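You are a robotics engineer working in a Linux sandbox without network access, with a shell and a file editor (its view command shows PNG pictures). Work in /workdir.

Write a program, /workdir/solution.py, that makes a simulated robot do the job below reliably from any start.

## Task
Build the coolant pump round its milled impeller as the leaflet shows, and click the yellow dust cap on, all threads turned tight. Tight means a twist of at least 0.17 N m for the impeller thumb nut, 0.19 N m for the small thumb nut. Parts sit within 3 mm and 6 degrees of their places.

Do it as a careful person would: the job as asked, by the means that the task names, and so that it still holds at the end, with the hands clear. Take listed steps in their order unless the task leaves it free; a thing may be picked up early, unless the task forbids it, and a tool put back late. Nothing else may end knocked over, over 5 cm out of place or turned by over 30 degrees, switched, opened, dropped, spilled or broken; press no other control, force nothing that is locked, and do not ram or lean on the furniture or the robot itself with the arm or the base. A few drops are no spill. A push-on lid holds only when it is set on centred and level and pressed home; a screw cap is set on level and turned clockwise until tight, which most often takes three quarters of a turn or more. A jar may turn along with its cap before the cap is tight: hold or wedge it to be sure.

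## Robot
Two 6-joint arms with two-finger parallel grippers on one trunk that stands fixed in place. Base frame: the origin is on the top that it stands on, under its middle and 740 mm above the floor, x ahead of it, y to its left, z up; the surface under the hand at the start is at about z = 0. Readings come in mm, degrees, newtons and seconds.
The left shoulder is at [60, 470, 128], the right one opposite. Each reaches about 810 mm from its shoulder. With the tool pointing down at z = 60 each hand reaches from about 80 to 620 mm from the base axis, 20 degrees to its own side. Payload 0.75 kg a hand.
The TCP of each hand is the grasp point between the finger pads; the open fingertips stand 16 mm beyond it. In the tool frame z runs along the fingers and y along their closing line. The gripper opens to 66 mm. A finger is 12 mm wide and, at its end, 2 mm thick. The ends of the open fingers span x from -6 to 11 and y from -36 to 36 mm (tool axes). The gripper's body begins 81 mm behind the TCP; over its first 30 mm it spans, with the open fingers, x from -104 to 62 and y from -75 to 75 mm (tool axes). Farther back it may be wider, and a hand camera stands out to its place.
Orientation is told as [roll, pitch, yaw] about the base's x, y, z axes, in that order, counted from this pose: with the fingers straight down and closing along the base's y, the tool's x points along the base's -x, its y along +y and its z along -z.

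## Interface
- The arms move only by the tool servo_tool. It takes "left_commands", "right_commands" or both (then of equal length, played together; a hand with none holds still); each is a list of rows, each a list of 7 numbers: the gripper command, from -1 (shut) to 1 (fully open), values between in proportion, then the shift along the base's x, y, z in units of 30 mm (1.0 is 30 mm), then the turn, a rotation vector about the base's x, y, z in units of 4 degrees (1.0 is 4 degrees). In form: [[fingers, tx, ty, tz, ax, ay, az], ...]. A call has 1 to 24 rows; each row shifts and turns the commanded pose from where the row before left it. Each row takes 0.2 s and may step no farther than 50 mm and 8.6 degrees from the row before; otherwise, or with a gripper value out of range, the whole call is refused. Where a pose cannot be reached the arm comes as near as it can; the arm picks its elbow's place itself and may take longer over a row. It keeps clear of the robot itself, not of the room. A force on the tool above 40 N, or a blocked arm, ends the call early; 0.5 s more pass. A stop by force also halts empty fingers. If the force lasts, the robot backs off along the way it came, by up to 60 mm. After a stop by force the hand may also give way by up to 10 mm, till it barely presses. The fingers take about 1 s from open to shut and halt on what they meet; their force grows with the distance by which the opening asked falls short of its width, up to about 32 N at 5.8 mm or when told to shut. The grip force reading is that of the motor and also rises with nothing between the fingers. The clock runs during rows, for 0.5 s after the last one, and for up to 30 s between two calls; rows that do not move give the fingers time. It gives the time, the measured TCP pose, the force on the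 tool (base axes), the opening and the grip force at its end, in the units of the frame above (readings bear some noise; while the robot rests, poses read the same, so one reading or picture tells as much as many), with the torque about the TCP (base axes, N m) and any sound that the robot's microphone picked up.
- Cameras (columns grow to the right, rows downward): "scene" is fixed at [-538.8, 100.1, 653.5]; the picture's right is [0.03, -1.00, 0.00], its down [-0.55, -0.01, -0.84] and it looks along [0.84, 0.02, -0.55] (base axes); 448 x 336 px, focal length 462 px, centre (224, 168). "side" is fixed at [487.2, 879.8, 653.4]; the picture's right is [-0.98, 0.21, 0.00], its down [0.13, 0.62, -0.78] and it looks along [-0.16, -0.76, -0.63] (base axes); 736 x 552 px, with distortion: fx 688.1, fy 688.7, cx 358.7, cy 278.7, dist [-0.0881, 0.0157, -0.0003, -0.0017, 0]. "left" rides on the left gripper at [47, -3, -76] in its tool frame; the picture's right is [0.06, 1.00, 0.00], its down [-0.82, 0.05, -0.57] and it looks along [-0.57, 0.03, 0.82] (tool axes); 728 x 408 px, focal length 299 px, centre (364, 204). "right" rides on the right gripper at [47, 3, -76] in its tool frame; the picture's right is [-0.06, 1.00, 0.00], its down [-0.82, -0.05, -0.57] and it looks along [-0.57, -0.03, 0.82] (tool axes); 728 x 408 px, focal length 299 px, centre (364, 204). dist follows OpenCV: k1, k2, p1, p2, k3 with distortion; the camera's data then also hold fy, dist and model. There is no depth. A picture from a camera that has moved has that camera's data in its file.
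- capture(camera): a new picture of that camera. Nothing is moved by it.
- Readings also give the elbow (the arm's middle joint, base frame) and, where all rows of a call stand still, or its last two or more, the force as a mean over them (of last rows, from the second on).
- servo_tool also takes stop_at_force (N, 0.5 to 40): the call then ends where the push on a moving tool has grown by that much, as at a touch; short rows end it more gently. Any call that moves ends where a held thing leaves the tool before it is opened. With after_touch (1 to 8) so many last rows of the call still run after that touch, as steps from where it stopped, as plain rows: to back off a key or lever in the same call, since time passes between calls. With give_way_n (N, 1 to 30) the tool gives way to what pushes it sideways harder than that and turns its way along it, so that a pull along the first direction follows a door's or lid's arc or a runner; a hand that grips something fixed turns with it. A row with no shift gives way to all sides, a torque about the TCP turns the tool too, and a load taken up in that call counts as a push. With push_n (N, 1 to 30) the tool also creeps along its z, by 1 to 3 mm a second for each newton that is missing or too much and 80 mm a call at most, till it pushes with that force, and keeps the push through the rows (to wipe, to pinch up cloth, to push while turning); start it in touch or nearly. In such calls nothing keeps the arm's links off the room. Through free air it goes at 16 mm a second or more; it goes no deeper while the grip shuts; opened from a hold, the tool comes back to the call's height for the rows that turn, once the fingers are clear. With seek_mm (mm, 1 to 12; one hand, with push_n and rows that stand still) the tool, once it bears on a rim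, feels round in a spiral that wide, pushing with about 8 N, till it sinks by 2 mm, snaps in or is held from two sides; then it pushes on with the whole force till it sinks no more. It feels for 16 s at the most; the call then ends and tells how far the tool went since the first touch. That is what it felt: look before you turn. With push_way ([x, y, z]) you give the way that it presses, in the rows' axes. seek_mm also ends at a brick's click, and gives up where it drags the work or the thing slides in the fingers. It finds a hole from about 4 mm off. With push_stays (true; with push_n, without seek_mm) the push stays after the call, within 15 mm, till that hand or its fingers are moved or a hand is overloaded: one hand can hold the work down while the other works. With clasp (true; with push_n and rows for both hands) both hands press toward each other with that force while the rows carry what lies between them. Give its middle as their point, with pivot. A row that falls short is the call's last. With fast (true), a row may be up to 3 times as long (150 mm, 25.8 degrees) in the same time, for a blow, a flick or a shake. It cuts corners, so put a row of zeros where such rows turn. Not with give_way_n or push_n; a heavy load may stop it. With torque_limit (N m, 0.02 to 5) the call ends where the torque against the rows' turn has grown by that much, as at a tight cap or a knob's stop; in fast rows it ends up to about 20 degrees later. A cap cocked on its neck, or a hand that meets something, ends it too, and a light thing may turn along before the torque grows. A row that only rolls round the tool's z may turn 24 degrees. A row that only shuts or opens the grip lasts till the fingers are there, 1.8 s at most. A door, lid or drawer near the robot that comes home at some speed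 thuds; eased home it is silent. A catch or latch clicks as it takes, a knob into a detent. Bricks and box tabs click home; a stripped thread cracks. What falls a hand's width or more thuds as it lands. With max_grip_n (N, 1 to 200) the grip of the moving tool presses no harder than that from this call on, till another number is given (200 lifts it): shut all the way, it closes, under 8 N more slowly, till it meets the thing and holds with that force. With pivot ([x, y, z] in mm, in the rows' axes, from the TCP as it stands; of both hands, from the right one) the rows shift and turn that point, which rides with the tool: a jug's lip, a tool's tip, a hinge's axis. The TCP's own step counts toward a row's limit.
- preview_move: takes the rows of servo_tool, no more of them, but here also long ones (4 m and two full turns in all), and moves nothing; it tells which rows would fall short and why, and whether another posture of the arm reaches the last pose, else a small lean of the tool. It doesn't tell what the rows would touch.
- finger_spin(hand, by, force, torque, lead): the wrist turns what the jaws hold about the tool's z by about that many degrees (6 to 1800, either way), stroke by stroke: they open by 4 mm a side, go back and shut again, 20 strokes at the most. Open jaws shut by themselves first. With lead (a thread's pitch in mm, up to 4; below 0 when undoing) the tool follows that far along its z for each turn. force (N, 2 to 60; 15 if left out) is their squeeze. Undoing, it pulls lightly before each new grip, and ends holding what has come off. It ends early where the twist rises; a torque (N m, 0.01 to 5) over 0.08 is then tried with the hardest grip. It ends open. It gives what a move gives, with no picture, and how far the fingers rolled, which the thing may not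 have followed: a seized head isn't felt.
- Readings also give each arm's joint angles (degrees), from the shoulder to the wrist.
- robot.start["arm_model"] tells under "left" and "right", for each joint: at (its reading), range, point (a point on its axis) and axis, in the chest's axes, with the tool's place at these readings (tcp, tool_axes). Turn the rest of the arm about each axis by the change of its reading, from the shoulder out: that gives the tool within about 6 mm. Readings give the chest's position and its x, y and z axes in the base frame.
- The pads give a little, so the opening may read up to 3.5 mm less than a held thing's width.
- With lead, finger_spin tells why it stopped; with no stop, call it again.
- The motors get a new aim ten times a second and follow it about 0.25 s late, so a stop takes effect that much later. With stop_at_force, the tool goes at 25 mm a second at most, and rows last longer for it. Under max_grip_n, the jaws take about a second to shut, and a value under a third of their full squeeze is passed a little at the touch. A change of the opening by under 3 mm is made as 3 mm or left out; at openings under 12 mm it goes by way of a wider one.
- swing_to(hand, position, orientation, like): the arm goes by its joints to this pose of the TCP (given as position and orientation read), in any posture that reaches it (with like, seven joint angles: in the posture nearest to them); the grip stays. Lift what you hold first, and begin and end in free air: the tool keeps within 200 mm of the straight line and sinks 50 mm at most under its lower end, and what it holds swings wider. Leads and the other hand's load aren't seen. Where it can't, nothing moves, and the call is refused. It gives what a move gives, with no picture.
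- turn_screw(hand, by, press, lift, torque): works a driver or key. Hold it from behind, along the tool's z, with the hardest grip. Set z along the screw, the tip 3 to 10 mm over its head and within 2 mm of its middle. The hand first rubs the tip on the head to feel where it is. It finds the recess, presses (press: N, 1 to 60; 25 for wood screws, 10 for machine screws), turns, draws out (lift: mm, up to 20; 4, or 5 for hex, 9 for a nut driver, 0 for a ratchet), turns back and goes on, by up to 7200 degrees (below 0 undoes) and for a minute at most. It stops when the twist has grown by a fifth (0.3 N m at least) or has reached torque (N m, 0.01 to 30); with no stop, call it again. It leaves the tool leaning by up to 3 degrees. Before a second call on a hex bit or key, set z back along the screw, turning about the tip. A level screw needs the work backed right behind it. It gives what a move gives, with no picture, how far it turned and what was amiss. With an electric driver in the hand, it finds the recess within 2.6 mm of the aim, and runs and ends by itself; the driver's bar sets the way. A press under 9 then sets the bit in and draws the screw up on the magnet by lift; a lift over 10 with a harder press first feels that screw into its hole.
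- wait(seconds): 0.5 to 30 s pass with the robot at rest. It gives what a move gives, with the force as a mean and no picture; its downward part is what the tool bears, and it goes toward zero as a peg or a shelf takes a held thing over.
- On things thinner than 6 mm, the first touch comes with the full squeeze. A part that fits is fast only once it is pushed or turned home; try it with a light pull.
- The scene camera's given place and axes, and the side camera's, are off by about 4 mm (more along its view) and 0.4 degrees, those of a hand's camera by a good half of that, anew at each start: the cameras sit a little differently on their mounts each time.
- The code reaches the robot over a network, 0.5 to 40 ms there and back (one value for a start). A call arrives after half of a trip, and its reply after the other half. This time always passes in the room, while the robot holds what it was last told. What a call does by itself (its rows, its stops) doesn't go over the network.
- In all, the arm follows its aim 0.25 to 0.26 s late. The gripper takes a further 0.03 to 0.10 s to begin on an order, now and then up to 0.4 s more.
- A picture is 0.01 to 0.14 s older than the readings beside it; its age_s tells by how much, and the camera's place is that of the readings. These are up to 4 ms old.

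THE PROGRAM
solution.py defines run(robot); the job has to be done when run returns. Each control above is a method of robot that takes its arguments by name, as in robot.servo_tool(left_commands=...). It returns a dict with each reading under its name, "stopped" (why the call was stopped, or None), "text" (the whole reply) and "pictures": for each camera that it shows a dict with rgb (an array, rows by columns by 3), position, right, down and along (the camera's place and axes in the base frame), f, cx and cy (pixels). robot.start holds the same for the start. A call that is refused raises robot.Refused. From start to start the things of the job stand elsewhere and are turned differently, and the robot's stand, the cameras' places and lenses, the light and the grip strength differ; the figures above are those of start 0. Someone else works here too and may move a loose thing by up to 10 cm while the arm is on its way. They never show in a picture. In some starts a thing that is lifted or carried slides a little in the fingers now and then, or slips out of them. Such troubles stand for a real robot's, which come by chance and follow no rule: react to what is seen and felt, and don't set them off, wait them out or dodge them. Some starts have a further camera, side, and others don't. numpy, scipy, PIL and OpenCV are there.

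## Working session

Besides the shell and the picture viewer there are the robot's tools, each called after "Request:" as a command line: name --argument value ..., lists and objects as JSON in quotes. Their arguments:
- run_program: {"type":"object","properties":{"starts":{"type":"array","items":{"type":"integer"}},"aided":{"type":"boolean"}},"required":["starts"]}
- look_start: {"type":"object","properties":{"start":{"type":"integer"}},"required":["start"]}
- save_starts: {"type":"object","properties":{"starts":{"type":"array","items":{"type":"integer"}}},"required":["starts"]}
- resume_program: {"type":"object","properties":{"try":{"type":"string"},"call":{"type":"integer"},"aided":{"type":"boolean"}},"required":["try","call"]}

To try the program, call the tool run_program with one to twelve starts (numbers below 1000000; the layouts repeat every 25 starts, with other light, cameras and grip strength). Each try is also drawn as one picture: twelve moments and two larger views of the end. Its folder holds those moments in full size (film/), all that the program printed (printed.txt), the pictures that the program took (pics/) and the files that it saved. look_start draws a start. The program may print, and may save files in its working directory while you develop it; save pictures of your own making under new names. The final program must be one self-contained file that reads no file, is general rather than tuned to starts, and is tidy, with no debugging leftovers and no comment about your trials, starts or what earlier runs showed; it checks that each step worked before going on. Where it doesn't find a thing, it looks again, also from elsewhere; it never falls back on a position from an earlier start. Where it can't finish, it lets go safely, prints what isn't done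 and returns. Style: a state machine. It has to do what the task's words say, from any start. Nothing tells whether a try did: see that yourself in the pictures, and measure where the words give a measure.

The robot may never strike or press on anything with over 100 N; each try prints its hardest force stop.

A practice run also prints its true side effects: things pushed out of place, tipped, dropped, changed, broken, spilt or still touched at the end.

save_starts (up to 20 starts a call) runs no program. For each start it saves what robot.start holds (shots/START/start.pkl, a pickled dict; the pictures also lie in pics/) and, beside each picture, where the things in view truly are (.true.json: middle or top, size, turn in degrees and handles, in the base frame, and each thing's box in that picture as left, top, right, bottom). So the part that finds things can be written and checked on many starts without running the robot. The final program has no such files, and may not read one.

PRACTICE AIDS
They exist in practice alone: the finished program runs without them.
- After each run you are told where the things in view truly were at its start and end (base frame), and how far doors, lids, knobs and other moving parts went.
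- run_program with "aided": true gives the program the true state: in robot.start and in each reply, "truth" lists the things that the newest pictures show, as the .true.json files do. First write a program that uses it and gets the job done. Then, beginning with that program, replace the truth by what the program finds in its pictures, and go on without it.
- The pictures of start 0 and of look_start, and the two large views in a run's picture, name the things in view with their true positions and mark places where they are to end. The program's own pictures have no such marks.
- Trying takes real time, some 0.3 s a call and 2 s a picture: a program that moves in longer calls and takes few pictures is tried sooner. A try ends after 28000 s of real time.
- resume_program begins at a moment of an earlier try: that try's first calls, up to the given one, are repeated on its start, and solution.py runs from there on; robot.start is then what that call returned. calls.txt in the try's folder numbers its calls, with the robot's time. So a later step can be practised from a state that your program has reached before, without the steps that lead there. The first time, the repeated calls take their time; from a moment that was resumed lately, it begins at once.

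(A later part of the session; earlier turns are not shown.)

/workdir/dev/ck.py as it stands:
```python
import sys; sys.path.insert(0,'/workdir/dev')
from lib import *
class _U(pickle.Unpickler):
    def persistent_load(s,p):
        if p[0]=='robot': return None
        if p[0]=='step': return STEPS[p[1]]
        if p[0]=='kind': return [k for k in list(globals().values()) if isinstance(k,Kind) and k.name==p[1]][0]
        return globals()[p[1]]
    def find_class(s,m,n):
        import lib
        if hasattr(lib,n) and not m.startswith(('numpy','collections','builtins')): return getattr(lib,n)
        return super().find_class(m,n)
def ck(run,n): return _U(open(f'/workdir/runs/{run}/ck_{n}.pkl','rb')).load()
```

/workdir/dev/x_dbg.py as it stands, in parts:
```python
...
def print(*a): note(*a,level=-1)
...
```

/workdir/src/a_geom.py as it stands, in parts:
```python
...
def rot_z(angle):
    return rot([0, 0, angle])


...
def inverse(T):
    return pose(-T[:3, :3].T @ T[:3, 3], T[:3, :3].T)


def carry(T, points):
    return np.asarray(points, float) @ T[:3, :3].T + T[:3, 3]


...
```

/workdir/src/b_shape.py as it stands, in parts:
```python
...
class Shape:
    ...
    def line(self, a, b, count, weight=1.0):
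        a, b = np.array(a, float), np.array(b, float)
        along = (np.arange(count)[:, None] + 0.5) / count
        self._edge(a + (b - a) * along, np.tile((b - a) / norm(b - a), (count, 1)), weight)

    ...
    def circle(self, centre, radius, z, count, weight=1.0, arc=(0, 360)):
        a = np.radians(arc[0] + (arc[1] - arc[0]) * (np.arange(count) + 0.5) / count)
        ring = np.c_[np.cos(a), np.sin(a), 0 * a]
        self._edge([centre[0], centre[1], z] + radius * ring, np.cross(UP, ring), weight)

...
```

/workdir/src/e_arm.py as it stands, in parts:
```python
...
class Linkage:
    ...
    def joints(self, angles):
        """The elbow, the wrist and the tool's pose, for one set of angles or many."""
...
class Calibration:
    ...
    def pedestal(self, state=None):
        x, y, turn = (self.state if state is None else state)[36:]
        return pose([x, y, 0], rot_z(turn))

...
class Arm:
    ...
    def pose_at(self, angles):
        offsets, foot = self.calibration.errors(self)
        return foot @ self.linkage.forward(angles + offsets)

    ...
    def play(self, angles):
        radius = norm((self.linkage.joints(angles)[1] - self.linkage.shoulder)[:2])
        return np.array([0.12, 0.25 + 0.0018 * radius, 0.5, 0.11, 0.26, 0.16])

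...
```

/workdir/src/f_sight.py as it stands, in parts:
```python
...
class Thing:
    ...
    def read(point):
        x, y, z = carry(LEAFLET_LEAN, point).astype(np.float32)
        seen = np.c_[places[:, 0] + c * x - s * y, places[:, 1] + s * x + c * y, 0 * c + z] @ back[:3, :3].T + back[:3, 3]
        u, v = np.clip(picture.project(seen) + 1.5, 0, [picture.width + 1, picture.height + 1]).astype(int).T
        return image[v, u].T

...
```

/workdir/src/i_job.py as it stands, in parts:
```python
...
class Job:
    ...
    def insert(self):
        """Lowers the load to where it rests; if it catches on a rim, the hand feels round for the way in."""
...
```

```bash
cd /workdir; cat > dev/jl.py <<'EOF'
import sys; sys.path.insert(0,'/workdir/dev')
from ck import *
run,a,b=sys.argv[1],int(sys.argv[2]),int(sys.argv[3])
cks=sorted(int(f.split('_')[-1][:-4]) for f in glob.glob(f'/workdir/runs/{run}/ck_*.pkl')); n0=max(k for k in cks if k<=max(a,int(sys.argv[4]) if len(sys.argv)>4 else a))
_,tr,job,name=ck(run,n0); arms={x.hand:x for x in job.arms}; print(name,n0)
S=inverse(job.pedestal.T@job.seat) if job.seat is not None else np.eye(4)
np.set_printoptions(precision=2,formatter={'float':lambda x:'%6.2f'%x})
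for n,h,old,new,start,ang,told,trim,droop,F,rows in pickle.load(open(f'/workdir/runs/{run}/joints.pkl','rb')):
    if a<=n<=b:
        A=arms[h]; R=rot_z(ang[0]).T@inverse(S)[:3,:3]
        tip=R@carry(S@A.pose_at(ang),[0,0,15.5]); atip=R@carry(S@A.pose_at(new-droop),[0,0,15.5])
        print(n,h[0],'%2d'%rows,'d_aim',(new-old)[:5],'j6 %4.0f'%ang[5],'slack',((new-droop-ang)/A.play(ang))[:5],'tip',tip,'aim',atip,'F',rot_z(ang[0]).T@F)
print(ang)
EOF
python3 dev/jl.py 019_start103 628 660 640; cat dev/x_spin.py
```

```text
screw 640
629 r  1 d_aim [ -0.28  -3.21   4.88  -0.40  -3.75] j6 -121 slack [ -1.27  -0.49  -1.46  -4.90   1.32] tip [ -1.77   2.56  43.67] aim [ -0.80  -0.94  53.05] F [ 27.05   0.07   5.20]
630 r  1 d_aim [  0.01  -0.22   1.85  -0.01  -1.69] j6 -121 slack [ -0.82  -0.31  -2.37  -5.03   1.99] tip [ -2.74   2.20  35.76] aim [ -0.64  -0.87  45.43] F [ 27.33  -0.13   4.40]
631 r  2 d_aim [ -0.26   0.82  -1.24   0.01   0.40] j6 -121 slack [ -1.23   0.49  -5.09  -5.09   4.34] tip [ -2.42   0.29  36.36] aim [  2.07  -3.29  44.23] F [-10.68   1.72  -8.30]
632 r  3 d_aim [ -0.01   0.54   0.33   0.00  -0.88] j6 -121 slack [ -1.11   0.96  -3.43  -4.39   2.24] tip [  0.56  -0.29  39.28] aim [  4.24  -3.39  37.44] F [-11.03  -0.90  -2.80]
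634 r  5 d_aim [  0.28  -0.53   3.65  -0.01  -3.11] j6 -121 slack [  1.40   0.41  -0.30  -4.79   0.58] tip [  3.10  -0.36  27.10] aim [  2.96  -0.74  23.27] F [ 12.23  -0.29   5.60]
636 r  2 d_aim [  0.03  -0.96   2.63  -0.00  -1.67] j6 -121 slack [  1.61  -0.02  -0.76  -4.04   1.42] tip [ -0.56  -0.55  16.16] aim [ -0.45  -0.43  18.44] F [ 18.86  -1.06   3.30]
638 r  2 d_aim [ -0.00  -0.00   0.58  -0.00  -0.58] j6 -121 slack [  1.79   0.04  -0.60  -4.51   1.12] tip [ -0.62  -0.56  14.36] aim [ -0.55  -0.43  15.45] F [ 23.53  -0.24   7.50]
639 r  2 d_aim [ -0.00   0.00   0.57  -0.00  -0.57] j6 -121 slack [  1.56   0.26  -0.39  -3.87   0.77] tip [ -0.55  -0.59  14.36] aim [ -0.65  -0.43  12.48] F [ 22.98  -0.84   8.50]
640 r  2 d_aim [ -0.00   0.01   0.55  -0.00  -0.56] j6 -121 slack [  1.60   0.44  -0.04  -4.03   0.08] tip [ -0.49  -0.58  14.36] aim [ -0.75  -0.43   9.50] F [ 18.84  -0.34  10.50]
641 r 12 d_aim [  0.00   0.00   0.00   0.00   0.00] j6  150 slack [ -1.01   0.37  -0.07   1.30   0.21] tip [ -0.37   0.14  14.01] aim [ -0.66  -0.43  10.01] F [ -8.15  -0.70  -6.60]
642 r  1 d_aim [  0.00   0.00   0.00   0.00   0.00] j6  150 slack [ -1.04   0.36  -0.01   1.37   0.09] tip [ -0.38   0.14  14.01] aim [ -0.67  -0.43  10.00] F [ -9.25  -0.51  -6.00]
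643 r  1 d_aim [  0.00   0.00   0.00   0.00   0.00] j6  150 slack [ -1.06   0.34   0.08   1.37   0.02] tip [ -0.28   0.17  14.01] aim [ -0.67  -0.43  10.00] F [  0.34  -1.46   0.20]
644 r 14 d_aim [  0.00   0.00   0.00   0.00   0.00] j6 -149 slack [ -0.18   0.41  -2.13  -3.45   1.34] tip [ -3.39   1.24   8.94] aim [ -0.66  -0.43  10.02] F [-15.62   0.45  -6.30]
645 r  1 d_aim [ -0.25   2.18  -1.67   0.41   1.16] j6 -150 slack [ -0.13   1.48  -3.76  -2.95   3.66] tip [ -2.52   0.17   5.17] aim [  0.38  -1.19  -1.68] F [-24.40  -0.67  -4.20]
646 r  1 d_aim [  0.00   0.00   0.00   0.00   0.00] j6 -150 slack [ -0.10   1.43  -3.63  -4.19   3.50] tip [ -2.45   0.65   4.99] aim [  0.38  -1.19  -1.69] F [-14.73   0.24   0.30]
647 r 14 d_aim [  0.00   0.00   0.00   0.00   0.00] j6  150 slack [ -0.16   0.74  -0.83   0.20  -1.49] tip [ -2.17  -1.10   4.43] aim [  0.37  -1.19  -1.76] F [ -7.05   0.11   1.60]
648 r  1 d_aim [  0.00   0.00   0.00   0.02   0.36] j6  150 slack [ -0.22   0.73  -0.81   0.34  -0.19] tip [ -2.20  -1.00   4.43] aim [ -0.97  -1.09  -1.74] F [-11.72  -1.02  -0.20]
649 r  1 d_aim [  0.00   0.00   0.00   0.00   0.00] j6  150 slack [ -0.22   0.73  -0.81   0.34  -0.19] tip [ -2.20  -1.00   4.43] aim [ -0.97  -1.09  -1.74] F [  3.38  -0.10   0.90]
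650 r 14 d_aim [  0.00   0.00   0.00   0.00   0.00] j6 -149 slack [  1.11   0.91  -2.40  -3.66   2.15] tip [ -3.01  -0.82   2.27] aim [ -0.97  -1.09  -1.72] F [-20.97   0.03  -4.90]
651 r  1 d_aim [  0.05   1.45  -1.89   0.44   1.43] j6 -150 slack [  1.82   1.19  -2.65  -4.09   2.73] tip [ -1.38   0.69   1.14] aim [  0.25   1.06  -5.56] F [-23.27   0.34  -5.20]
652 r  1 d_aim [  0.00   0.00   0.00   0.00   0.00] j6 -150 slack [  2.26   1.10  -2.19  -4.23   1.40] tip [ -1.83   0.27   1.34] aim [  0.24   1.06  -5.57] F [-25.00  -0.86  -0.30]
653 r 14 d_aim [  0.00   0.00   0.00   0.00   0.00] j6  150 slack [  0.81   0.82  -1.22   0.97  -0.33] tip [ -1.81  -0.26   0.68] aim [  0.24   1.06  -5.60] F [-19.44  -1.14  -0.50]
654 r  1 d_aim [ -0.02   0.00   0.00   0.00   0.06] j6  150 slack [  0.72   0.82  -1.18   0.83  -0.20] tip [ -1.81  -0.26   0.68] aim [  0.03   0.90  -5.60] F [-18.59  -1.19  -0.60]
655 r  1 d_aim [  0.00   0.00   0.00   0.00   0.00] j6  150 slack [ -0.38   0.71  -0.71   0.49  -1.12] tip [ -1.85   1.12   0.69] aim [  0.03   0.90  -5.61] F [  1.12   0.77   0.90]
657 r  1 d_aim [  0.99  -2.69  -0.26   0.03   1.20] j6  -90 slack [  6.70  -1.06   0.61  -0.20  -2.91] tip [ -4.75  -6.36  -0.95] aim [ -2.31   0.94   9.41] F [ 25.10  -1.17 -15.90]
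660 r  1 d_aim [  0.00   0.00   0.00   0.00   0.00] j6  -89 slack [ -0.15   1.20   0.67  -0.10  -1.51] tip [ -2.62  -6.64  -0.26] aim [ -3.76  -6.75 -15.64] F [-13.82   0.13  -2.90]
[-45.57 -28.14 112.49   0.62  95.81   4.10]
def run(robot):
    robot=Spy(robot); cal=Calibration(); arm=Arm(robot,'right',cal); arm.opening=0
    def tr():
        robot.capture(camera='right')
        return [(t['name'][:8],t['centre'],t['yaw'],t['tilt']) for t in robot.truth if t['name'] in('impeller thumb nut','milled impeller','pump pedestal')]
    def show(tag):
        r=arm.reply; print(robot.n,tag,np.array(r['right_position']),arm.angles[5].round(1),'w',arm.width,r['right_grasp_force'],'F',arm.force,'T',np.array(r['right_wrist_torque']),r['stopped'] or '',r.get('sound') or '')
    def roll(by,step=20,**o):
        n=int(abs(by)/step+.999); z=arm.linkage.forward(arm.angles+arm.lead)[:3,2]
        return arm.send([[arm.opening/33-1,0,0,0,*(z*by/n/4).tolist()]]*n,**o)
    show('start'); print(robot.start.keys())
    z0=arm.pose[2,3]
    roll(140-arm.angles[5],torque_limit=.25); show('first'); print(tr())
    arm.send([[-1,0,0,4/30,0,0,0]]); show('relieve')
    for k in range(10):
        arm.grip(31); show('open')
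        roll(-140-arm.angles[5]); show('back')
        want=max(z0-7,z0-1.0*(k+1))
        if arm.pose[2,3]>want+.7: arm.send([[arm.opening/33-1,0,0,(want-arm.pose[2,3])/30,0,0,0]]); show('sink')
        arm.grip(0); show('shut')
        ok=roll(140-arm.angles[5],step=12,torque_limit=.15); show('turn'); print(tr())
        if not ok: break
    for k in range(10):
        if arm.angles[5]>150: break
        roll(3); show('more')
    print(tr()); print(arm.reply['text'])
```

```bash
cd /workdir; cat > dev/plot.py <<'EOF'
import numpy as np, cv2
def scatter(series,xl,yl,title='',size=(420,300)):
    W,H=size; im=np.full((H,W,3),255,np.uint8)
    X=lambda x:((np.asarray(x)-xl[0])/(xl[1]-xl[0])*(W-40)+35); Y=lambda y:(H-20-(np.asarray(y)-yl[0])/(yl[1]-yl[0])*(H-35))
    for t in np.linspace(*xl,7): cv2.line(im,(int(X(t)),15),(int(X(t)),H-20),(225,)*3); cv2.putText(im,'%.3g'%t,(int(X(t))-12,H-6),0,.33,(0,0,0))
    for t in np.linspace(*yl,7): cv2.line(im,(35,int(Y(t))),(W-5,int(Y(t))),(225,)*3); cv2.putText(im,'%.2g'%t,(2,int(Y(t))+3),0,.33,(0,0,0))
    C=[(200,0,0),(0,0,220),(0,150,0),(180,0,180),(0,160,200),(150,150,0),(80,80,80),(0,90,160),(255,120,120),(120,120,255)]
    for k,(x,y) in enumerate(series):
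        for u,v in zip(X(x),Y(y)):
            if np.isfinite(u+v): cv2.circle(im,(int(u),int(np.clip(v,0,H))),1,C[k%10],-1)
    cv2.putText(im,title,(40,11),0,.4,(0,0,0)); return im
EOF
cat > tmp/j1.py <<'EOF'
import sys; sys.path.insert(0,'/workdir/dev')
from ck import *
from plot import scatter
runs=sorted(glob.glob('/workdir/runs/01[89]_*'))
D={}
for r in runs:
    J=pickle.load(open(r+'/joints.pkl','rb'))
    for h in ('left','right'):
        rows=[np.r_[ang,new-droop-ang,told,n] for n,hh,old,new,start,ang,told,trim,droop,F,k in J if hh==h]
        D[r[-8:],h]=np.array(rows)
rows=[]
for h in ('left','right'):
    ims=[]
    for j,yl in ((2,(-3,3)),(3,(-.9,.9)),(4,(-1.5,1.5))):
        ims.append(scatter([(d[:,5],d[:,6+j]) for (r,hh),d in D.items() if hh==h],(-180,180),yl,f'{h} j{j+1} err vs j6'))
    rows.append(np.hstack(ims))
    ims=[]
    for j,yl in ((2,(-3,3)),(3,(-.9,.9)),(4,(-1.5,1.5))):
        ims.append(scatter([(d[:,2],d[:,6+j]) for (r,hh),d in D.items() if hh==h],(30,150),yl,f'{h} j{j+1} err vs elbow'))
    rows.append(np.hstack(ims))
cv2.imwrite('tmp/o.png',np.vstack(rows))
EOF
python3 tmp/j1.py
```

```text
(no output)
```

View /workdir/tmp/o.png

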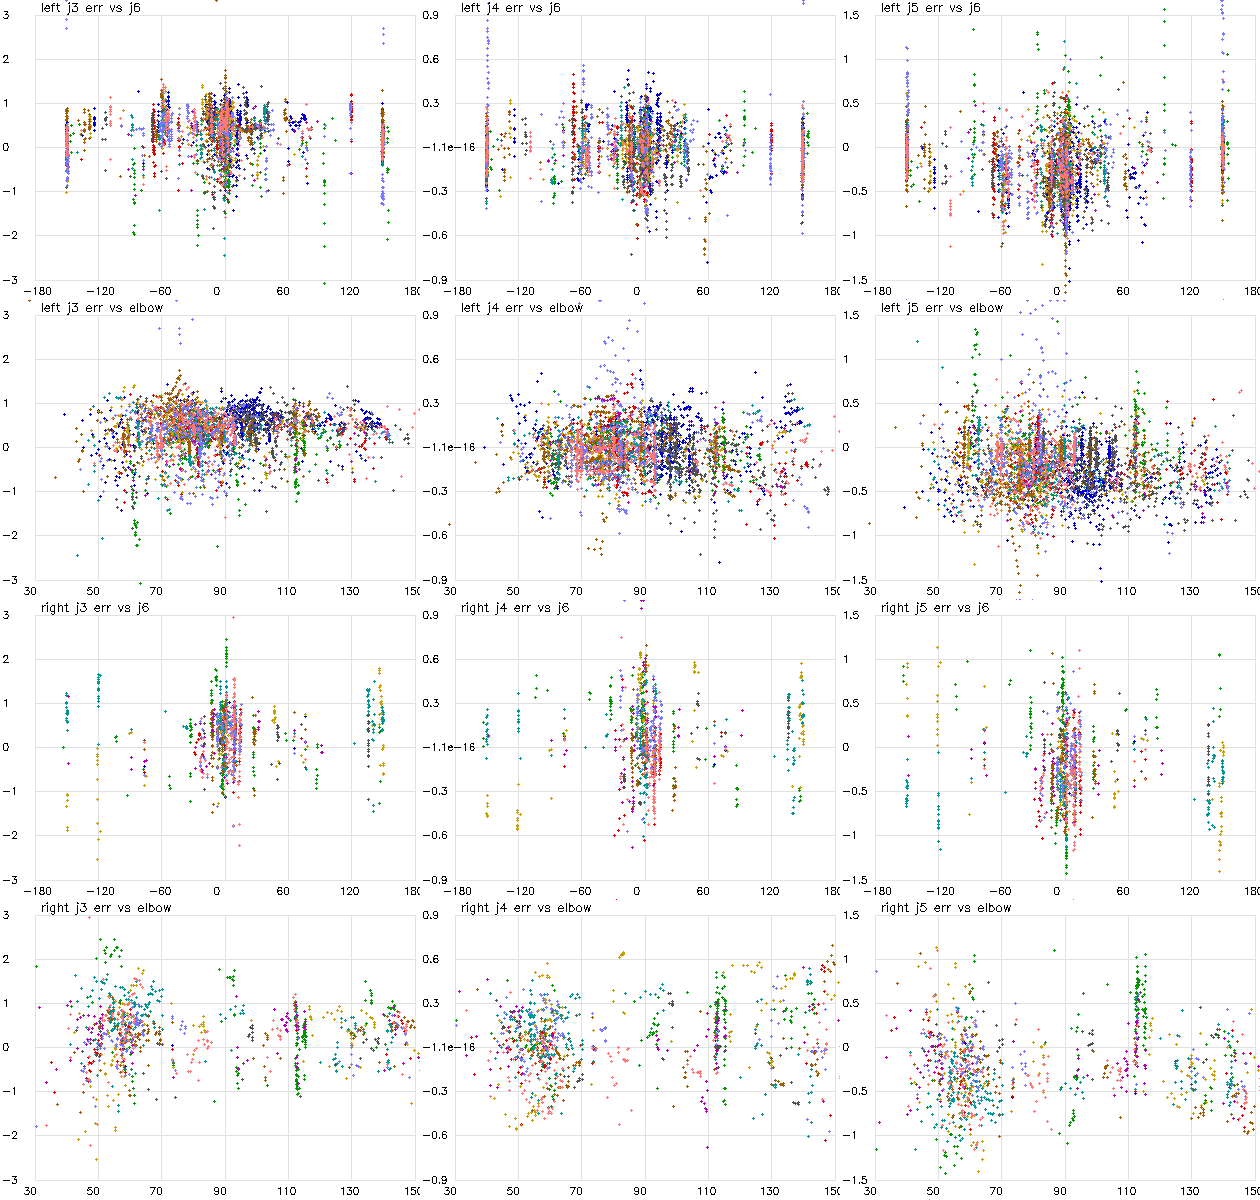

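```bash
cd /workdir; cat > tmp/j2.py <<'EOF'
import sys,re; sys.path.insert(0,'/workdir/dev')
from ck import *
for r in sorted(glob.glob('/workdir/runs/019_*')):
    J=pickle.load(open(r+'/joints.pkl','rb'))
    stops=[(int(m.group(1)),m.group(2)) for m in re.finditer(r'\[(\d+)\]   stopped: stopped in row \d+ \((\w)',open(r+'/log.txt').read())]
    sw=[int(l.split()[0]) for l in open(r+'/calls.txt') if 'swing' in l]
    print(r[-8:],stops,'swings',sw)
    grp=[];last=-99
    for n,h,old,new,start,ang,told,trim,droop,F,k in J:
        if h=='right':
            if n-last>12: grp.append([])
            grp[-1].append(np.r_[n,new-droop-ang,ang[5]]); last=n
    for g in grp:
        g=np.array(g); print('   calls %d-%d'%(g[0,0],g[-1,0]),'median err',np.median(g[:,1:7],0),'j4 range',g[:,4].min().round(2),g[:,4].max().round(2))
EOF
python3 tmp/j2.py
```

```text
start103 [(245, 'l'), (332, 'l'), (497, 'l'), (602, 'l'), (656, 'r'), (658, 'r'), (659, 'r')] swings [1, 3, 248, 340, 505, 609, 663]
   calls 4-22 median err [-0.07  0.25  0.23  0.06  0.15  0.03] j4 range -0.06 0.11
   calls 149-186 median err [ 0.03  1.01  0.31  0.17 -0.47 -0.13] j4 range -0.12 0.33
   calls 387-428 median err [-0.05 -0.39  0.83  0.29 -0.64 -0.53] j4 range -0.27 0.57
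   calls 507-533 median err [-0.33  0.79  0.51  0.49 -0.2  -1.04] j4 range 0.23 0.65
   calls 611-671 median err [-0.03  0.94 -0.32 -0.02  0.09 -0.2 ] j4 range -0.56 0.53
start104 [(295, 'l'), (342, 'l'), (380, 'r'), (481, 'l'), (555, 'l'), (637, 'r')] swings [1, 3, 302, 349, 384, 488, 562, 644]
   calls 4-22 median err [ 0.16  0.04  0.13  0.07 -0.11  0.08] j4 range -0.1 0.26
   calls 147-187 median err [ 0.2   0.02  0.64 -0.05 -0.44  0.14] j4 range -0.48 0.32
   calls 351-411 median err [ 0.1   0.33  0.76  0.2  -0.47  0.18] j4 range -0.45 0.43
   calls 564-702 median err [-0.08  0.    0.64  0.13 -0.42 -0.03] j4 range -0.6 0.54
start109 [(348, 'l'), (585, 'l'), (671, 'l'), (744, 'l')] swings [1, 3, 357, 592, 678, 751]
   calls 4-22 median err [0.14 0.21 0.19 0.04 0.04 0.22] j4 range -0.14 0.2
   calls 407-438 median err [0.03 1.14 0.1  0.13 0.   0.05] j4 range -0.39 0.32
   calls 491-518 median err [-0.01  0.93  0.23 -0.04  0.04  0.02] j4 range -0.27 0.36
start110 [(298, 'l'), (322, 'l'), (341, 'l'), (462, 'l'), (565, 'l'), (638, 'l')] swings [1, 3, 306, 324, 349, 469, 572, 645]
   calls 4-22 median err [-0.02 -1.02  0.52  0.09 -0.17 -0.05] j4 range -0.1 0.17
   calls 112-188 median err [ 0.04  0.19  0.46 -0.01 -0.39  0.04] j4 range -0.19 0.69
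   calls 351-392 median err [ 0.28  1.34  0.24 -0.23 -0.25  0.31] j4 range -0.43 0.25
   calls 471-498 median err [ 0.35  1.22  0.34 -0.12 -0.59  0.37] j4 range -0.26 0.06
start116 [(146, 'r'), (190, 'r'), (287, 'l'), (338, 'l'), (464, 'l'), (508, 'l'), (538, 'l'), (639, 'l'), (713, 'l'), (729, 'l')] swings [1, 3, 156, 199, 302, 348, 512, 545, 646, 717, 736]
   calls 4-22 median err [ 0.01  0.12  0.01  0.02  0.12 -0.14] j4 range -0.0 0.1
   calls 111-200 median err [ 0.09  0.6   0.25  0.08 -0.26  0.22] j4 range -0.57 1.01
   calls 547-573 median err [-0.07  1.08  0.43  0.08 -0.14 -0.03] j4 range -0.14 0.17
   calls 738-784 median err [-0.04  0.07  0.2   0.22 -0.21 -0.11] j4 range -0.14 0.48
start123 [(319, 'l'), (488, 'l'), (563, 'l'), (665, 'l')] swings [1, 3, 326, 496, 570, 672]
   calls 4-22 median err [-0.02  0.05  0.18 -0.09 -0.17 -0.16] j4 range -0.25 0.05
   calls 111-202 median err [ 0.06  0.77  0.35 -0.02 -0.24  0.12] j4 range -0.52 0.74
   calls 572-598 median err [ 0.2   1.43  0.18 -0.09 -0.29  0.4 ] j4 range -0.2 0.05
   calls 674-718 median err [ 0.22 -0.36  0.79 -0.29 -0.72  0.57] j4 range -0.52 0.06
```

```bash
cd /workdir; python3 dev/jl.py 019_start116 672 716 680; python3 dev/jl.py 019_start116 462 510 470 | cut -c1-220; dev/lg 019_start116 2 | awk -F'[][]' '($2>=726 && $2<=737)||($2>=530 && $2<=545)'
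```

```text
screw 675
673 l  2 d_aim [  0.01   0.06   0.48  -0.01  -0.54] j6  -60 slack [ -1.70   0.85   0.74  -0.76  -0.76] tip [ -0.34  -0.73  18.16] aim [ -1.74  -2.79   7.92] F [  3.86   0.43   5.70]
674 l  1 d_aim [  0.00   0.09   0.44  -0.00  -0.52] j6  -60 slack [ -1.44   1.01   0.06  -1.10   0.38] tip [ -0.71  -0.86  14.96] aim [ -1.83  -2.79   4.95] F [  3.95   0.39   4.80]
675 l  1 d_aim [  0.00   0.09   0.43  -0.01  -0.52] j6  -60 slack [ -1.42   1.02   0.76  -1.13  -1.00] tip [ -0.49  -0.88  13.86] aim [ -1.92  -2.79   1.95] F [  9.15   0.79  14.10]
676 l 10 d_aim [  0.00   0.00   0.00   0.00   0.00] j6  149 slack [ -2.20   0.93   0.73  -4.02   0.88] tip [  1.35   1.09  13.36] aim [ -1.83  -2.79   2.39] F [  3.20   0.89   3.40]
677 l  2 d_aim [  0.15  -0.31  -0.05   0.49   0.00] j6  149 slack [ -0.82   0.70   0.47   0.04   1.26] tip [  1.37   1.10  13.36] aim [ -1.37   0.30   5.31] F [  6.85   0.30   4.90]
678 l  1 d_aim [  0.00   0.00   0.00   0.00   0.00] j6  149 slack [ -0.41   0.69   0.42  -0.76   1.19] tip [  1.18   1.01  13.18] aim [ -1.37   0.30   5.31] F [  4.35   0.29   2.20]
679 l 14 d_aim [  0.00   0.00   0.00   0.00   0.00] j6 -149 slack [ -0.10   0.64   0.22  -0.56  -0.06] tip [ -0.53   0.63  12.13] aim [ -1.37   0.29   5.31] F [  2.00  -0.50   1.30]
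680 l  1 d_aim [  0.00   0.00   0.00   0.00   0.00] j6 -150 slack [ -0.06   0.63   0.24  -1.16  -0.23] tip [ -0.66   0.83  12.04] aim [ -1.37   0.29   5.31] F [  4.89   0.45   6.00]
681 l 14 d_aim [  0.00   0.00   0.00   0.00   0.00] j6  149 slack [  0.46   0.53   0.21  -0.79   0.09] tip [ -0.47   0.14  11.04] aim [ -1.37   0.29   5.30] F [ -2.69  -0.16   0.40]
682 l  1 d_aim [  0.00   0.00   0.00   0.13   0.00] j6  150 slack [  0.44   0.52   0.25   0.46   0.01] tip [ -0.47   0.14  11.04] aim [ -1.36   0.78   5.30] F [-10.49  -0.76  -0.10]
683 l  1 d_aim [  0.00   0.00   0.00   0.00   0.00] j6  150 slack [  0.42   0.51   0.25  -0.78   0.16] tip [ -0.31   0.66  10.95] aim [ -1.36   0.78   5.30] F [ -5.25  -0.49  -1.00]
684 l 14 d_aim [  0.00   0.00   0.00   0.00   0.00] j6 -149 slack [ -0.07   0.54   0.12  -0.79  -0.38] tip [ -1.11   1.18  10.87] aim [ -1.36   0.79   5.30] F [ -4.69   0.12   0.10]
685 l  1 d_aim [  0.00   0.00   0.00   0.00   0.00] j6 -150 slack [ -0.04   0.55   0.06  -0.88  -0.22] tip [ -1.10   1.19  10.87] aim [ -1.36   0.79   5.30] F [ -4.25   0.11   1.50]
686 l 14 d_aim [  0.00   0.00   0.00   0.00   0.00] j6  149 slack [  1.23   0.40   0.35  -0.23  -0.63] tip [ -0.95  -0.39  10.07] aim [ -1.36   0.78   5.29] F [ -1.13  -0.42   1.80]
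687 l  1 d_aim [ -0.05   0.00   0.00   0.07   0.00] j6  150 slack [  0.83   0.39   0.38   0.45  -0.71] tip [ -0.96  -0.39  10.07] aim [ -1.37   0.64   5.29] F [  0.86  -1.36   2.10]
688 l  1 d_aim [  0.00   0.00   0.00   0.00   0.00] j6  150 slack [  0.83   0.39   0.38   0.45  -0.71] tip [ -0.96  -0.39  10.07] aim [ -1.37   0.64   5.29] F [ -5.79  -0.67  -1.60]
689 l 14 d_aim [  0.00   0.00   0.00   0.00   0.00] j6 -149 slack [ -0.18   0.42  -0.49  -0.56   0.91] tip [ -1.32   1.06   8.19] aim [ -1.36   0.65   5.30] F [ -4.92   0.13  -1.30]
690 l  1 d_aim [  0.00   0.00   0.00   0.00   0.00] j6 -150 slack [ -0.71   0.40  -0.32  -0.31   0.28] tip [ -1.56   1.51   8.39] aim [ -1.36   0.65   5.30] F [-11.57   0.62  -0.70]
691 l 14 d_aim [  0.00   0.00   0.00   0.00   0.00] j6  149 slack [  1.15   0.25   0.08  -0.22  -0.49] tip [ -1.51  -0.45   7.91] aim [ -1.37   0.64   5.28] F [  1.28  -0.57   3.80]
692 l  1 d_aim [ -0.04   0.00   0.00   0.07   0.00] j6  149 slack [  0.79   0.26   0.05   0.43  -0.52] tip [ -1.61  -0.40   7.91] aim [ -1.37   0.59   5.28] F [ -3.13  -0.15   0.00]
693 l  1 d_aim [  0.00   0.00   0.00   0.00   0.00] j6  149 slack [  0.75   0.23   0.17   0.43  -0.66] tip [ -1.47  -0.36   8.01] aim [ -1.37   0.59   5.28] F [ -1.35  -0.42  -0.70]
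694 l 14 d_aim [  0.00   0.00   0.00   0.00   0.00] j6 -150 slack [  0.10   0.22   0.09  -0.93   0.10] tip [ -0.91   0.86   7.72] aim [ -1.36   0.59   5.28] F [ -1.77  -0.99  -0.30]
695 l  1 d_aim [  0.00   0.00   0.00   0.00   0.00] j6 -150 slack [ -0.07   0.21   0.15  -0.94   0.06] tip [ -0.81   1.04   7.72] aim [ -1.36   0.59   5.28] F [  4.03   0.12   2.70]
696 l 14 d_aim [  0.00   0.00   0.00   0.00   0.00] j6  149 slack [  0.64   0.18   0.07  -0.06   0.15] tip [ -0.94  -0.05   7.20] aim [ -1.37   0.59   5.27] F [ -6.80  -0.02   0.10]
697 l  1 d_aim [  0.00   0.00   0.00   0.05   0.00] j6  149 slack [  0.63   0.17   0.10   0.44   0.08] tip [ -0.95  -0.05   7.21] aim [ -1.36   0.78   5.27] F [ -7.80  -0.85   0.60]
698 l  1 d_aim [  0.00   0.00   0.00   0.00   0.00] j6  149 slack [  0.13   0.20  -0.04   0.77   0.75] tip [ -0.60   0.32   7.09] aim [ -1.36   0.78   5.28] F [ 10.18  -0.65   3.00]
699 l 14 d_aim [  0.00   0.00   0.00   0.00   0.00] j6 -149 slack [ -0.24   0.16   0.24   0.04   0.35] tip [ -0.35   1.00   7.50] aim [ -1.36   0.78   5.27] F [  1.39   0.28   0.30]
700 l  1 d_aim [  0.00   0.00   0.00   0.00   0.00] j6 -150 slack [ -0.35   0.18   0.20   0.31  -0.04] tip [ -0.83   1.01   7.50] aim [ -1.36   0.78   5.27] F [ 11.58  -0.16   4.10]
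701 l 14 d_aim [  0.00   0.00   0.00   0.00   0.00] j6  149 slack [  0.73   0.13   0.10   0.42   0.29] tip [ -0.77  -0.15   6.80] aim [ -1.36   0.78   5.27] F [ -0.60  -0.70  -0.10]
702 l  1 d_aim [  0.00   0.00   0.00   0.00   0.00] j6  150 slack [  0.88   0.17  -0.06   0.00   0.66] tip [ -0.75  -0.14   6.81] aim [ -1.36   0.78   5.28] F [  7.41  -0.75   2.50]
703 l  1 d_aim [  0.00   0.00   0.00   0.00   0.00] j6  150 slack [  0.32   0.18  -0.08   0.01   0.67] tip [ -0.78   0.44   6.81] aim [ -1.36   0.78   5.28] F [  6.33  -0.87   1.50]
704 l 14 d_aim [  0.00   0.00   0.00   0.00   0.00] j6 -150 slack [ -0.12   0.16   0.00   0.68  -0.17] tip [ -1.42   0.62   6.81] aim [ -1.36   0.78   5.27] F [  4.71   0.33   1.00]
705 l  1 d_aim [  0.00   0.00   0.00   0.00   0.00] j6 -150 slack [ -0.57   0.14   0.05   0.65  -0.13] tip [ -1.27   1.11   6.81] aim [ -1.36   0.78   5.27] F [  4.23   0.92   1.70]
706 l 14 d_aim [  0.00   0.00   0.00   0.00   0.00] j6  149 slack [  0.77   0.12   0.06   0.87   0.14] tip [ -1.02  -0.38   6.60] aim [ -1.36   0.78   5.27] F [ -6.98  -0.15   0.20]
707 l  1 d_aim [  0.00   0.00   0.00   0.00   0.00] j6  149 slack [  0.76   0.11   0.11   0.90   0.03] tip [ -1.03  -0.38   6.60] aim [ -1.36   0.78   5.27] F [  7.67  -1.12   3.50]
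708 l  1 d_aim [  0.00   0.00   0.00   0.00   0.00] j6  149 slack [  0.20   0.11   0.05   0.90   0.13] tip [ -1.06   0.20   6.50] aim [ -1.36   0.78   5.27] F [  6.49   0.07   1.60]
709 l 14 d_aim [  0.00   0.00   0.00   0.00   0.00] j6 -149 slack [ -0.28   0.09  -0.05  -1.03  -0.29] tip [ -1.70   1.49   6.06] aim [ -1.36   0.78   5.27] F [ -9.94  -0.37  -4.00]
710 l  1 d_aim [  0.00   0.00   0.00   0.00   0.00] j6 -150 slack [ -0.56   0.11  -0.06  -1.07  -0.22] tip [ -1.64   1.80   6.15] aim [ -1.36   0.78   5.27] F [ -1.61  -0.05  -0.50]
711 l  7 d_aim [  0.00   0.00   0.00   0.00   0.00] j6    5 slack [  0.07   0.13  -0.18   1.16   3.82] tip [  2.03   0.19   6.02] aim [ -1.36   0.78   5.27] F [  3.74  -0.63  -0.20]
712 l 15 d_aim [  0.00   0.00   0.00   0.00   0.00] j6   78 slack [ -4.57   0.09  -0.12  -4.21   0.27] tip [ -1.20   7.22   5.90] aim [ -1.35   0.79   5.27] F [  8.98   3.54   4.00]
714 l  1 d_aim [  0.00   0.00   0.00   0.00   0.00] j6   96 slack [  0.07   1.11   0.99  -0.16  -0.11] tip [  1.20  10.40   6.35] aim [ -1.89  10.43  -7.06] F [  6.36   0.15   2.80]
715 l  5 d_aim [  0.00  -3.61  -7.31   0.05   7.45] j6   95 slack [  0.12  -0.38   0.51   0.23   0.64] tip [  3.81  10.40  59.82] aim [  2.06  10.64  62.16] F [  0.17   0.93  -7.10]
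[ 44.65 -27.80 113.09  -1.20  94.93   1.15]
screw 465
462 l  2 d_aim [ -0.03  -0.00   0.58  -0.00  -0.58] j6  -53 slack [  2.49   0.01   0.77  -0.32  -1.49] tip [ -0.73  -0.39  19.88] aim [ -1.01   2.04  17.76] F [ 12.93   0.24   8.50]
463 l  2 d_aim [ -0.02   0.14   0.35  -0.00  -0.49] j6  -53 slack [  2.29   0.29   0.83   0.05  -1.95] tip [ -0.73  -0.49  19.66] aim [ -0.84   1.89  14.78] F [ 10.14  -0.24  10.20]
465 l  1 d_aim [  0.00   0.10   0.43  -0.01  -0.52] j6  -53 slack [  1.31   0.07   0.74  -0.98  -2.83] tip [ -1.25  -0.76  14.04] aim [ -0.25   0.19  11.51] F [  8.62  -0.05   9.30]
466 l  9 d_aim [  0.00   0.00   0.00   0.00   0.00] j6  150 slack [ -0.62   0.64  -2.29   0.40   5.90] tip [  0.51   0.65  12.33] aim [ -0.15   0.19  12.05] F [  6.32   0.72   2.60]
467 l  1 d_aim [  0.11   0.00   0.61  -0.05  -1.50] j6  150 slack [ -0.13   0.94  -2.21   1.01   2.85] tip [  0.62   0.72  12.29] aim [  2.60   0.97   9.13] F [  7.01  -0.98  11.00]
468 l  1 d_aim [  0.00   0.00   0.00   0.00   0.00] j6  150 slack [ -0.15   0.93  -2.35   2.81   4.92] tip [  2.30   0.02  12.02] aim [  2.60   0.97   9.13] F [  5.23  -0.33   3.10]
469 l 14 d_aim [  0.00   0.00   0.00   0.00   0.00] j6 -149 slack [  0.04   0.47  -1.39   5.03   2.85] tip [  2.31  -1.07  10.01] aim [  2.60   0.97   9.08] F [  7.89  -0.53   3.00]
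470 l  1 d_aim [  0.39  -2.15   1.68  -0.54  -1.25] j6 -149 slack [ -1.32  -1.13  -0.32   6.52   0.34] tip [ -0.72   1.15   7.33] aim [  0.28   2.37  18.82] F [ 17.38  -0.97   1.00]
471 l  1 d_aim [  0.00   0.00   0.00   0.00   0.00] j6 -149 slack [ -0.64  -0.95  -1.08   6.44   2.37] tip [ -0.48   0.50   7.21] aim [  0.28   2.37  18.85] F [ 16.59   0.47   1.40]
472 l 13 d_aim [  0.00   0.00   0.00   0.00   0.00] j6  149 slack [  2.09  -0.59  -2.54  -0.89   6.57] tip [  0.25   0.59   6.99] aim [  0.27   2.37  18.90] F [ 19.52  -0.25   0.80]
473 l  2 d_aim [  0.00   0.00   0.73   0.00  -1.68] j6  149 slack [  1.97  -0.33  -2.08  -0.59   2.53] tip [  0.29   0.60   6.97] aim [  3.06   2.37  15.53] F [ 11.53  -0.64   4.00]
474 l  1 d_aim [  0.00   0.00   0.00   0.00   0.00] j6  149 slack [  1.90  -0.25  -2.53  -0.44   5.85] tip [  2.47   0.60   6.83] aim [  3.07   2.37  15.54] F [ 15.29  -1.22   1.60]
475 l 14 d_aim [  0.00   0.00   0.00   0.00   0.00] j6 -149 slack [ -1.08  -0.16  -1.44   6.78   3.18] tip [  2.62   0.83  10.41] aim [  3.08   2.35  15.53] F [ 12.69  -0.38   2.10]
476 l  1 d_aim [  0.05  -1.61   1.86  -0.74  -1.46] j6 -149 slack [ -1.14  -1.01  -0.62   6.58   1.63] tip [ -0.15  -1.13   8.91] aim [  0.25   0.24  19.78] F [ 15.86  -0.78   1.60]
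477 l  1 d_aim [  0.00   0.00   0.00   0.00   0.00] j6 -148 slack [ -2.20  -0.95  -0.90   4.60   1.93] tip [ -0.47   0.74   8.74] aim [  0.25   0.24  19.79] F [ 18.42  -0.84   0.40]
478 l 13 d_aim [  0.00   0.00   0.00   0.00   0.00] j6  149 slack [ -0.42  -0.63  -2.22  -0.05   6.01] tip [  0.37   0.74   8.48] aim [  0.25   0.24  19.84] F [ 15.57  -0.00   0.80]
479 l  1 d_aim [  0.09   0.00   0.58   0.00  -1.53] j6  149 slack [  0.38  -0.56  -1.38  -0.14   0.92] tip [  0.41   0.73   8.38] aim [  3.19   1.03  17.40] F [ 10.34   0.37   2.50]
480 l  1 d_aim [  0.00   0.00   0.00   0.00   0.00] j6  149 slack [  0.63  -0.50  -1.82   1.30   4.72] tip [  3.05  -0.07   8.32] aim [  3.20   1.04  17.41] F [ 14.63  -1.16   1.80]
481 l 14 d_aim [  0.00   0.00   0.00   0.00   0.00] j6 -149 slack [ -0.05  -0.43  -1.00   5.69   1.84] tip [  2.33  -1.08  10.86] aim [  3.19   1.03  17.40] F [ 11.38  -0.74   1.50]
482 l  1 d_aim [  0.41  -1.08   1.61  -0.62  -1.17] j6 -148 slack [  1.06  -1.10  -0.50   2.57   1.54] tip [ -0.12   0.38   7.03] aim [  0.22   2.43  18.32] F [ 16.37  -0.22   0.50]
483 l  1 d_aim [  0.00   0.00   0.00   0.00   0.00] j6 -148 slack [  0.14  -0.96  -0.85   3.97   2.24] tip [ -0.21   0.81   7.41] aim [  0.22   2.43  18.34] F [ 16.97  -0.62  -0.10]
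484 l 13 d_aim [  0.00   0.00   0.00   0.00   0.00] j6  149 slack [  1.67  -0.58  -2.14  -0.16   6.18] tip [  0.56   0.84   7.95] aim [  0.22   2.43  18.39] F [ 12.69  -0.43   0.00]
485 l  1 d_aim [  0.00   0.00   0.54   0.00  -1.58] j6  149 slack [  1.60  -0.55  -1.21   0.09   0.49] tip [  0.57   0.83   7.84] aim [  3.43   2.48  16.31] F [ 10.86   0.17   3.50]
486 l  1 d_aim [  0.00   0.00   0.00   0.00   0.00] j6  149 slack [  1.75  -0.54  -1.50  -0.37   4.12] tip [  3.36   0.86   7.72] aim [  3.43   2.48  16.32] F [ 14.16  -0.21   0.10]
487 l 14 d_aim [  0.00   0.00   0.00   0.00   0.00] j6 -149 slack [ -0.20  -0.41  -1.73   6.12   3.79] tip [  2.59   0.44   8.33] aim [  3.44   2.47  16.33] F [ 13.50  -0.76   1.50]
488 l  1 d_aim [ -0.01  -1.27   1.93  -0.66  -1.55] j6 -149 slack [ -0.85  -1.08  -0.74   7.32   2.22] tip [ -0.07  -1.53   5.93] aim [  0.19   0.27  17.38] F [ 14.81  -1.08   0.50]
489 l  1 d_aim [  0.00   0.00   0.00   0.00   0.00] j6 -149 slack [ -2.17  -0.95  -1.09   5.37   3.26] tip [  0.17   0.58   6.26] aim [  0.19   0.27  17.39] F [ 16.86   0.42  -0.70]
490 l 13 d_aim [  0.00   0.00   0.00   0.00   0.00] j6  149 slack [ -0.95  -0.74  -2.28  -0.50   6.59] tip [  0.42   1.56   5.33] aim [  0.19   0.27  17.43] F [ 19.34   1.27   0.50]
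491 l  2 d_aim [  0.15   0.00   0.60   0.00  -1.68] j6  150 slack [ -0.15  -0.43  -2.32   0.77   3.29] tip [  0.48   1.66   5.21] aim [  3.43   1.68  15.23] F [ 10.89   0.46   2.80]
492 l  1 d_aim [  0.00   0.00   0.00   0.00   0.00] j6  150 slack [  0.08  -0.37  -2.57   2.06   5.62] tip [  2.10   0.98   5.58] aim [  3.43   1.68  15.24] F [ 13.26   0.97   0.40]
493 l 14 d_aim [  0.00   0.00   0.00   0.00   0.00] j6 -149 slack [ -1.03  -0.35  -0.64   7.86   1.43] tip [  3.04  -0.11  10.59] aim [  3.42   1.67  15.20] F [ 10.82  -0.28   2.70]
494 l  1 d_aim [  0.15  -1.31   1.68  -0.85  -1.23] j6 -149 slack [  0.37  -1.03  -0.65   3.09   1.57] tip [ -0.54  -1.17   7.07] aim [  0.12   0.28  17.82] F [ 16.29  -0.27  -0.10]
495 l  1 d_aim [  0.00   0.00   0.00   0.00   0.00] j6 -149 slack [ -2.51  -0.92  -1.15   4.25   3.22] tip [ -0.08   1.42   6.95] aim [  0.13   0.28  17.84] F [ 14.29   0.53   0.50]
496 l 13 d_aim [  0.00   0.00   0.00   0.00   0.00] j6  149 slack [ -1.18  -0.60  -2.27  -0.30   6.46] tip [  0.26   1.79   7.21] aim [  0.13   0.28  17.89] F [ 14.85   1.40   0.00]
497 l  1 d_aim [  0.18   0.00   0.60   0.00  -1.65] j6  150 slack [  0.40  -0.49  -1.56  -0.51   1.35] tip [  0.24   1.83   7.11] aim [  3.19   1.98  15.80] F [  8.20   0.45   3.80]
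498 l  1 d_aim [  0.00   0.00   0.00   0.00   0.00] j6  150 slack [  0.13  -0.49  -1.80   2.41   4.94] tip [  3.05   1.15   7.27] aim [  3.20   1.98  15.81] F [ 12.78  -0.00   0.70]
499 l 14 d_aim [  0.00   0.00   0.00   0.00   0.00] j6 -149 slack [ -1.06  -0.44  -1.06   7.16   2.66] tip [  2.86   0.60   9.50] aim [  3.20   1.97  15.79] F [ 11.63   0.93   1.90]
500 l  1 d_aim [  0.07  -1.11   1.79  -0.78  -1.50] j6 -149 slack [ -0.50  -1.20  -0.34   3.66   0.93] tip [ -0.52  -0.42   4.88] aim [  0.08   0.30  16.29] F [ 15.61   0.07  -0.10]
501 l  1 d_aim [  0.00   0.00   0.00   0.00   0.00] j6 -149 slack [ -2.61  -1.15  -0.40   3.98   1.66] tip [  0.14   1.66   5.37] aim [  0.08   0.30  16.29] F [ 13.73   0.41   0.50]
502 l 13 d_aim [  0.00   0.00   0.00   0.00   0.00] j6  149 slack [ -0.81  -0.93  -2.00  -0.56   7.08] tip [  1.13   1.59   3.83] aim [  0.09   0.30  16.35] F [ 19.49   1.10   0.10]
503 l  2 d_aim [  0.14   0.00   0.47   0.00  -1.81] j6  150 slack [  0.05  -0.70  -2.06   0.46   2.82] tip [  1.25   1.63   3.73] aim [  4.31   1.69  15.39] F [ 11.04   0.37   1.90]
504 l  1 d_aim [  0.00   0.00   0.00   0.00   0.00] j6  150 slack [  0.08  -0.70  -2.07   1.93   4.09] tip [  2.43   1.14   4.11] aim [  4.31   1.69  15.39] F [  9.89   1.34  -1.60]
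505 l 14 d_aim [  0.00   0.00   0.00   0.00   0.00] j6 -149 slack [ -2.55  -0.52  -1.19   8.90   2.49] tip [  3.47   1.37   8.02] aim [  4.31   1.67  15.38] F [ 12.86   0.60  -0.10]
506 l  1 d_aim [  0.15  -1.31   1.97  -0.93  -1.45] j6 -149 slack [ -1.76  -1.14  -0.13   2.17   2.11] tip [  1.27   1.52   6.83] aim [  0.12   0.35  16.61] F [ 17.71   1.18   0.30]
507 l  1 d_aim [  0.00   0.00   0.00   0.00   0.00] j6 -149 slack [ -6.65  -0.96  -0.59   1.50   2.90] tip [  1.18   6.83   7.24] aim [  0.12   0.35  16.63] F [  8.68   4.77   0.00]
509 l  1 d_aim [  0.00   0.00   0.00   0.00   0.00] j6  -98 slack [ -2.13   1.06   0.96  -3.36  -1.06] tip [ -3.48  19.24   6.59] aim [ -5.84  16.00  -5.05] F [ -1.13   1.29   0.50]
510 l  5 d_aim [  0.28  -4.25  -6.12   0.65   7.36] j6  -99 slack [ -1.20  -0.59   0.99   2.03   0.27] tip [  1.46  19.91  58.66] aim [ -1.26  19.44  60.58] F [  0.42   0.02  -7.40]
[ 44.65 -27.80 113.09  -1.20  94.93   1.15]
[530]   load share 0.70 [ 0.   0.4  0.1 -1.   0.1  0. ] w 23.50
[530] == insert small thumb nut t=0
[530] == screw small thumb nut t=0
[532]   stroke 2240 tip [0.4 0.  8.1] j6 150 w 23.5 Tq 0.05 [-1.7, 2.6, 6.6] [ 0.2  1.1  0.7 -1.6 -1.7  1. ]
[538]   stopped: stopped in row 20 (left hand): the torque grew by the amount asked; the commanded pose is now the measured one
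[538]   stroke 2433 tip [ 0.2 -0.7  6.7] j6 43 w 23.2 Tq -0.12 [0.5, 0.8, 0.6] [ 0.3  1.3  1.1  0.5  0.  -1. ]
[539]   tighten j6 43.8 Tq 0.268
[540]   tighten j6 45.9 Tq 0.350
[540] == release small thumb nut t=667
[543] == check small thumb nut t=670
[544]   pedestal True share 0.66 n 119 [ 0.6  1.  -0.1  0.1 -0.3 -0.1]
[544]  CHECK small thumb nut share 0.78 n 55 [ 0.6 -0.3  0.8  0.7  0.5 -0. ] seat 0.78 others 0.32
[544]    truth small thumb nut [-0.8 53.  96. ] [88.0, 104.0] tilt 0 ped [318.0, 74.0] -93.00
[544] == next_step small thumb nut t=0
[544] == find small thumb nut t=0
[544] == approach small thumb nut t=0
[544]  plan right lean 0 direct False cost 30 [49.5 42.6 63.7 -1.2 73.3  6.3] [408.9 -63.4   0.8]
[728]   load share 0.73 [-0.6  0.3 -0.5 -0.2 -0.4 -0. ] w 23.70
[728] == insert small thumb nut t=0
[728] == screw small thumb nut t=0
[729]   stopped: stopped in row 3 (left hand): the torque grew by the amount asked; the commanded pose is now the measured one
[729]   stroke 2252 tip [ 0.5 -0.5  8. ] j6 -59 w 23.7 Tq -0.17 [3.1, -4.0, 3.7] [-1.2  1.3  0.8 -0.6 -0.3 -1. ]
[730]   tighten j6 -59.0 Tq 0.306
[731]   tighten j6 -56.1 Tq 0.272
[731] == release small thumb nut t=938
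[734] == check small thumb nut t=941
[735]   pedestal True share 0.70 n 157 [-0.3  0.   0.1  0.2  0.1 -0. ]
[735]  CHECK small thumb nut share 0.79 n 54 [-0.1 -0.1  1.5 -0.9 -0.9 -0. ] seat 0.79 others 0.77
[735]    truth small thumb nut [ 45.5 -26.7  96. ] [88.0, 104.0] tilt 0 ped [318.0, 74.0] -93.00
[735] == next_step dust cap t=0
[735] == find dust cap t=0
[735] == approach dust cap t=0
[735]  plan right lean -24 direct True cost 14 [ 33.8   5.7 130.6  -5.1  19.4   8.9] [ 380.2 -263.3   -0.4]
```

```bash
cd /workdir; for r in runs/01[589]_*; do echo -n "$r: "; grep -E "stroke|tighten|== (release|screw)" $r/log.txt | awk '/== screw/{k=$5} /stroke/{s=$4; q=$0; sub(/.*Tq /,"",q); split(q,a," "); tq=a[1]; t=""} /tighten/{t=t" "$NF} /== release/{if(s!="")printf "%s %s (%s:%s) | ",substr(k,1,1),s,tq,t; s=""}'; echo; done; python3 - <<'EOF'
import pickle,numpy as np
for n,h,old,new,start,ang,told,trim,droop,F,rows in pickle.load(open('/workdir/runs/019_start116/joints.pkl','rb')):
    if 700<=n<=733 or 531<=n<=541: print(n,rows,round(ang[5],1),round(new[5]-ang[5],2))
EOF
```

```text
runs/015_start6: i h (-0.42: 0.030 0.071 0.242 0.209 0.184 0.250 0.314) | s h (-0.37: 0.133 0.204 0.320 0.324) | s h (-0.40: 0.122 0.255 0.274 0.381) | s h (-0.19: 0.254 0.263 0.299) | 
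runs/018_start0: i 2184 (-0.10: 0.294 0.301) | s 2176 (-0.11: 0.305 0.362) | s 2185 (-0.15: 0.284 0.388) | s 2181 (-0.22: 0.236 0.410) | 
runs/018_start16: i 2162 (-0.14: 0.300 0.318) | 
runs/018_start2: 
runs/018_start23: 
runs/019_start103: i 2163 (-0.18: 0.197 0.242 0.301) | s 2183 (-0.19: 0.228 0.291 0.290) | s 2185 (-0.16: 0.288 0.299) | 
runs/019_start104: i 2167 (-0.14: 0.348 0.354) | s 2179 (-0.21: 0.258 0.295) | s 2174 (-0.17: 0.317 0.440) | s 2176 (-0.21: 0.337 0.425) | 
runs/019_start109: i 2164 (-0.15: 0.210 0.252 0.280 0.311) | s 2187 (-0.17: 0.309 0.336) | s 2189 (-0.08: 0.249 0.330) | s 2186 (-0.08: 0.307 0.374) | 
runs/019_start110: i 2172 (-0.20: 0.235 0.267 0.295) | s 2159 (-0.14: 0.238 0.319) | s 2175 (-0.17: 0.329 0.391) | s 2181 (-0.15: 0.359 0.399) | 
runs/019_start116: i 2455 (-0.18: 0.164 0.186 0.222 0.285 0.310) | s 2433 (-0.12: 0.268 0.350) | s 2175 (-0.08: 0.286 0.370) | s 2252 (-0.17: 0.306 0.272) | 
runs/019_start123: i 2174 (-0.15: 0.261 0.285) | s 2177 (-0.18: 0.251 0.277 0.324) | s 2183 (-0.19: 0.380 0.353) | s 2179 (-0.20: 0.299 0.410) | 
531 6 69.8 0.71
532 17 150.4 0.32
533 1 150.7 0.03
534 1 150.5 0.16
535 14 -149.3 -0.51
536 1 -149.7 -0.17
537 20 -50.3 0.4
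539 1 43.8 1.71
540 1 45.9 2.18
541 2 46.3 -0.09
700 1 -149.9 -0.15
701 14 149.2 0.64
702 1 149.7 -0.17
703 1 149.8 -0.24
704 14 -149.5 -0.7
705 1 -150.0 -0.25
706 14 148.9 0.84
707 1 149.3 -0.09
708 1 149.3 -0.06
709 14 -149.4 -0.71
710 1 -150.0 -0.04
711 7 5.3 0.81
712 15 77.9 0.57
714 1 95.6 1.01
715 5 94.6 1.34
718 20 -31.0 -0.26
719 6 -60.3 -0.08
721 2 -60.8 -0.05
722 4 -60.8 0.06
723 3 -60.9 0.4
724 3 -60.7 0.43
725 1 -60.4 0.14
726 1 -60.5 0.1
727 1 -60.5 0.11
730 1 -59.0 2.34
731 1 -56.1 1.92
732 1 -56.1 0.31
733 1 -56.2 0.5
```

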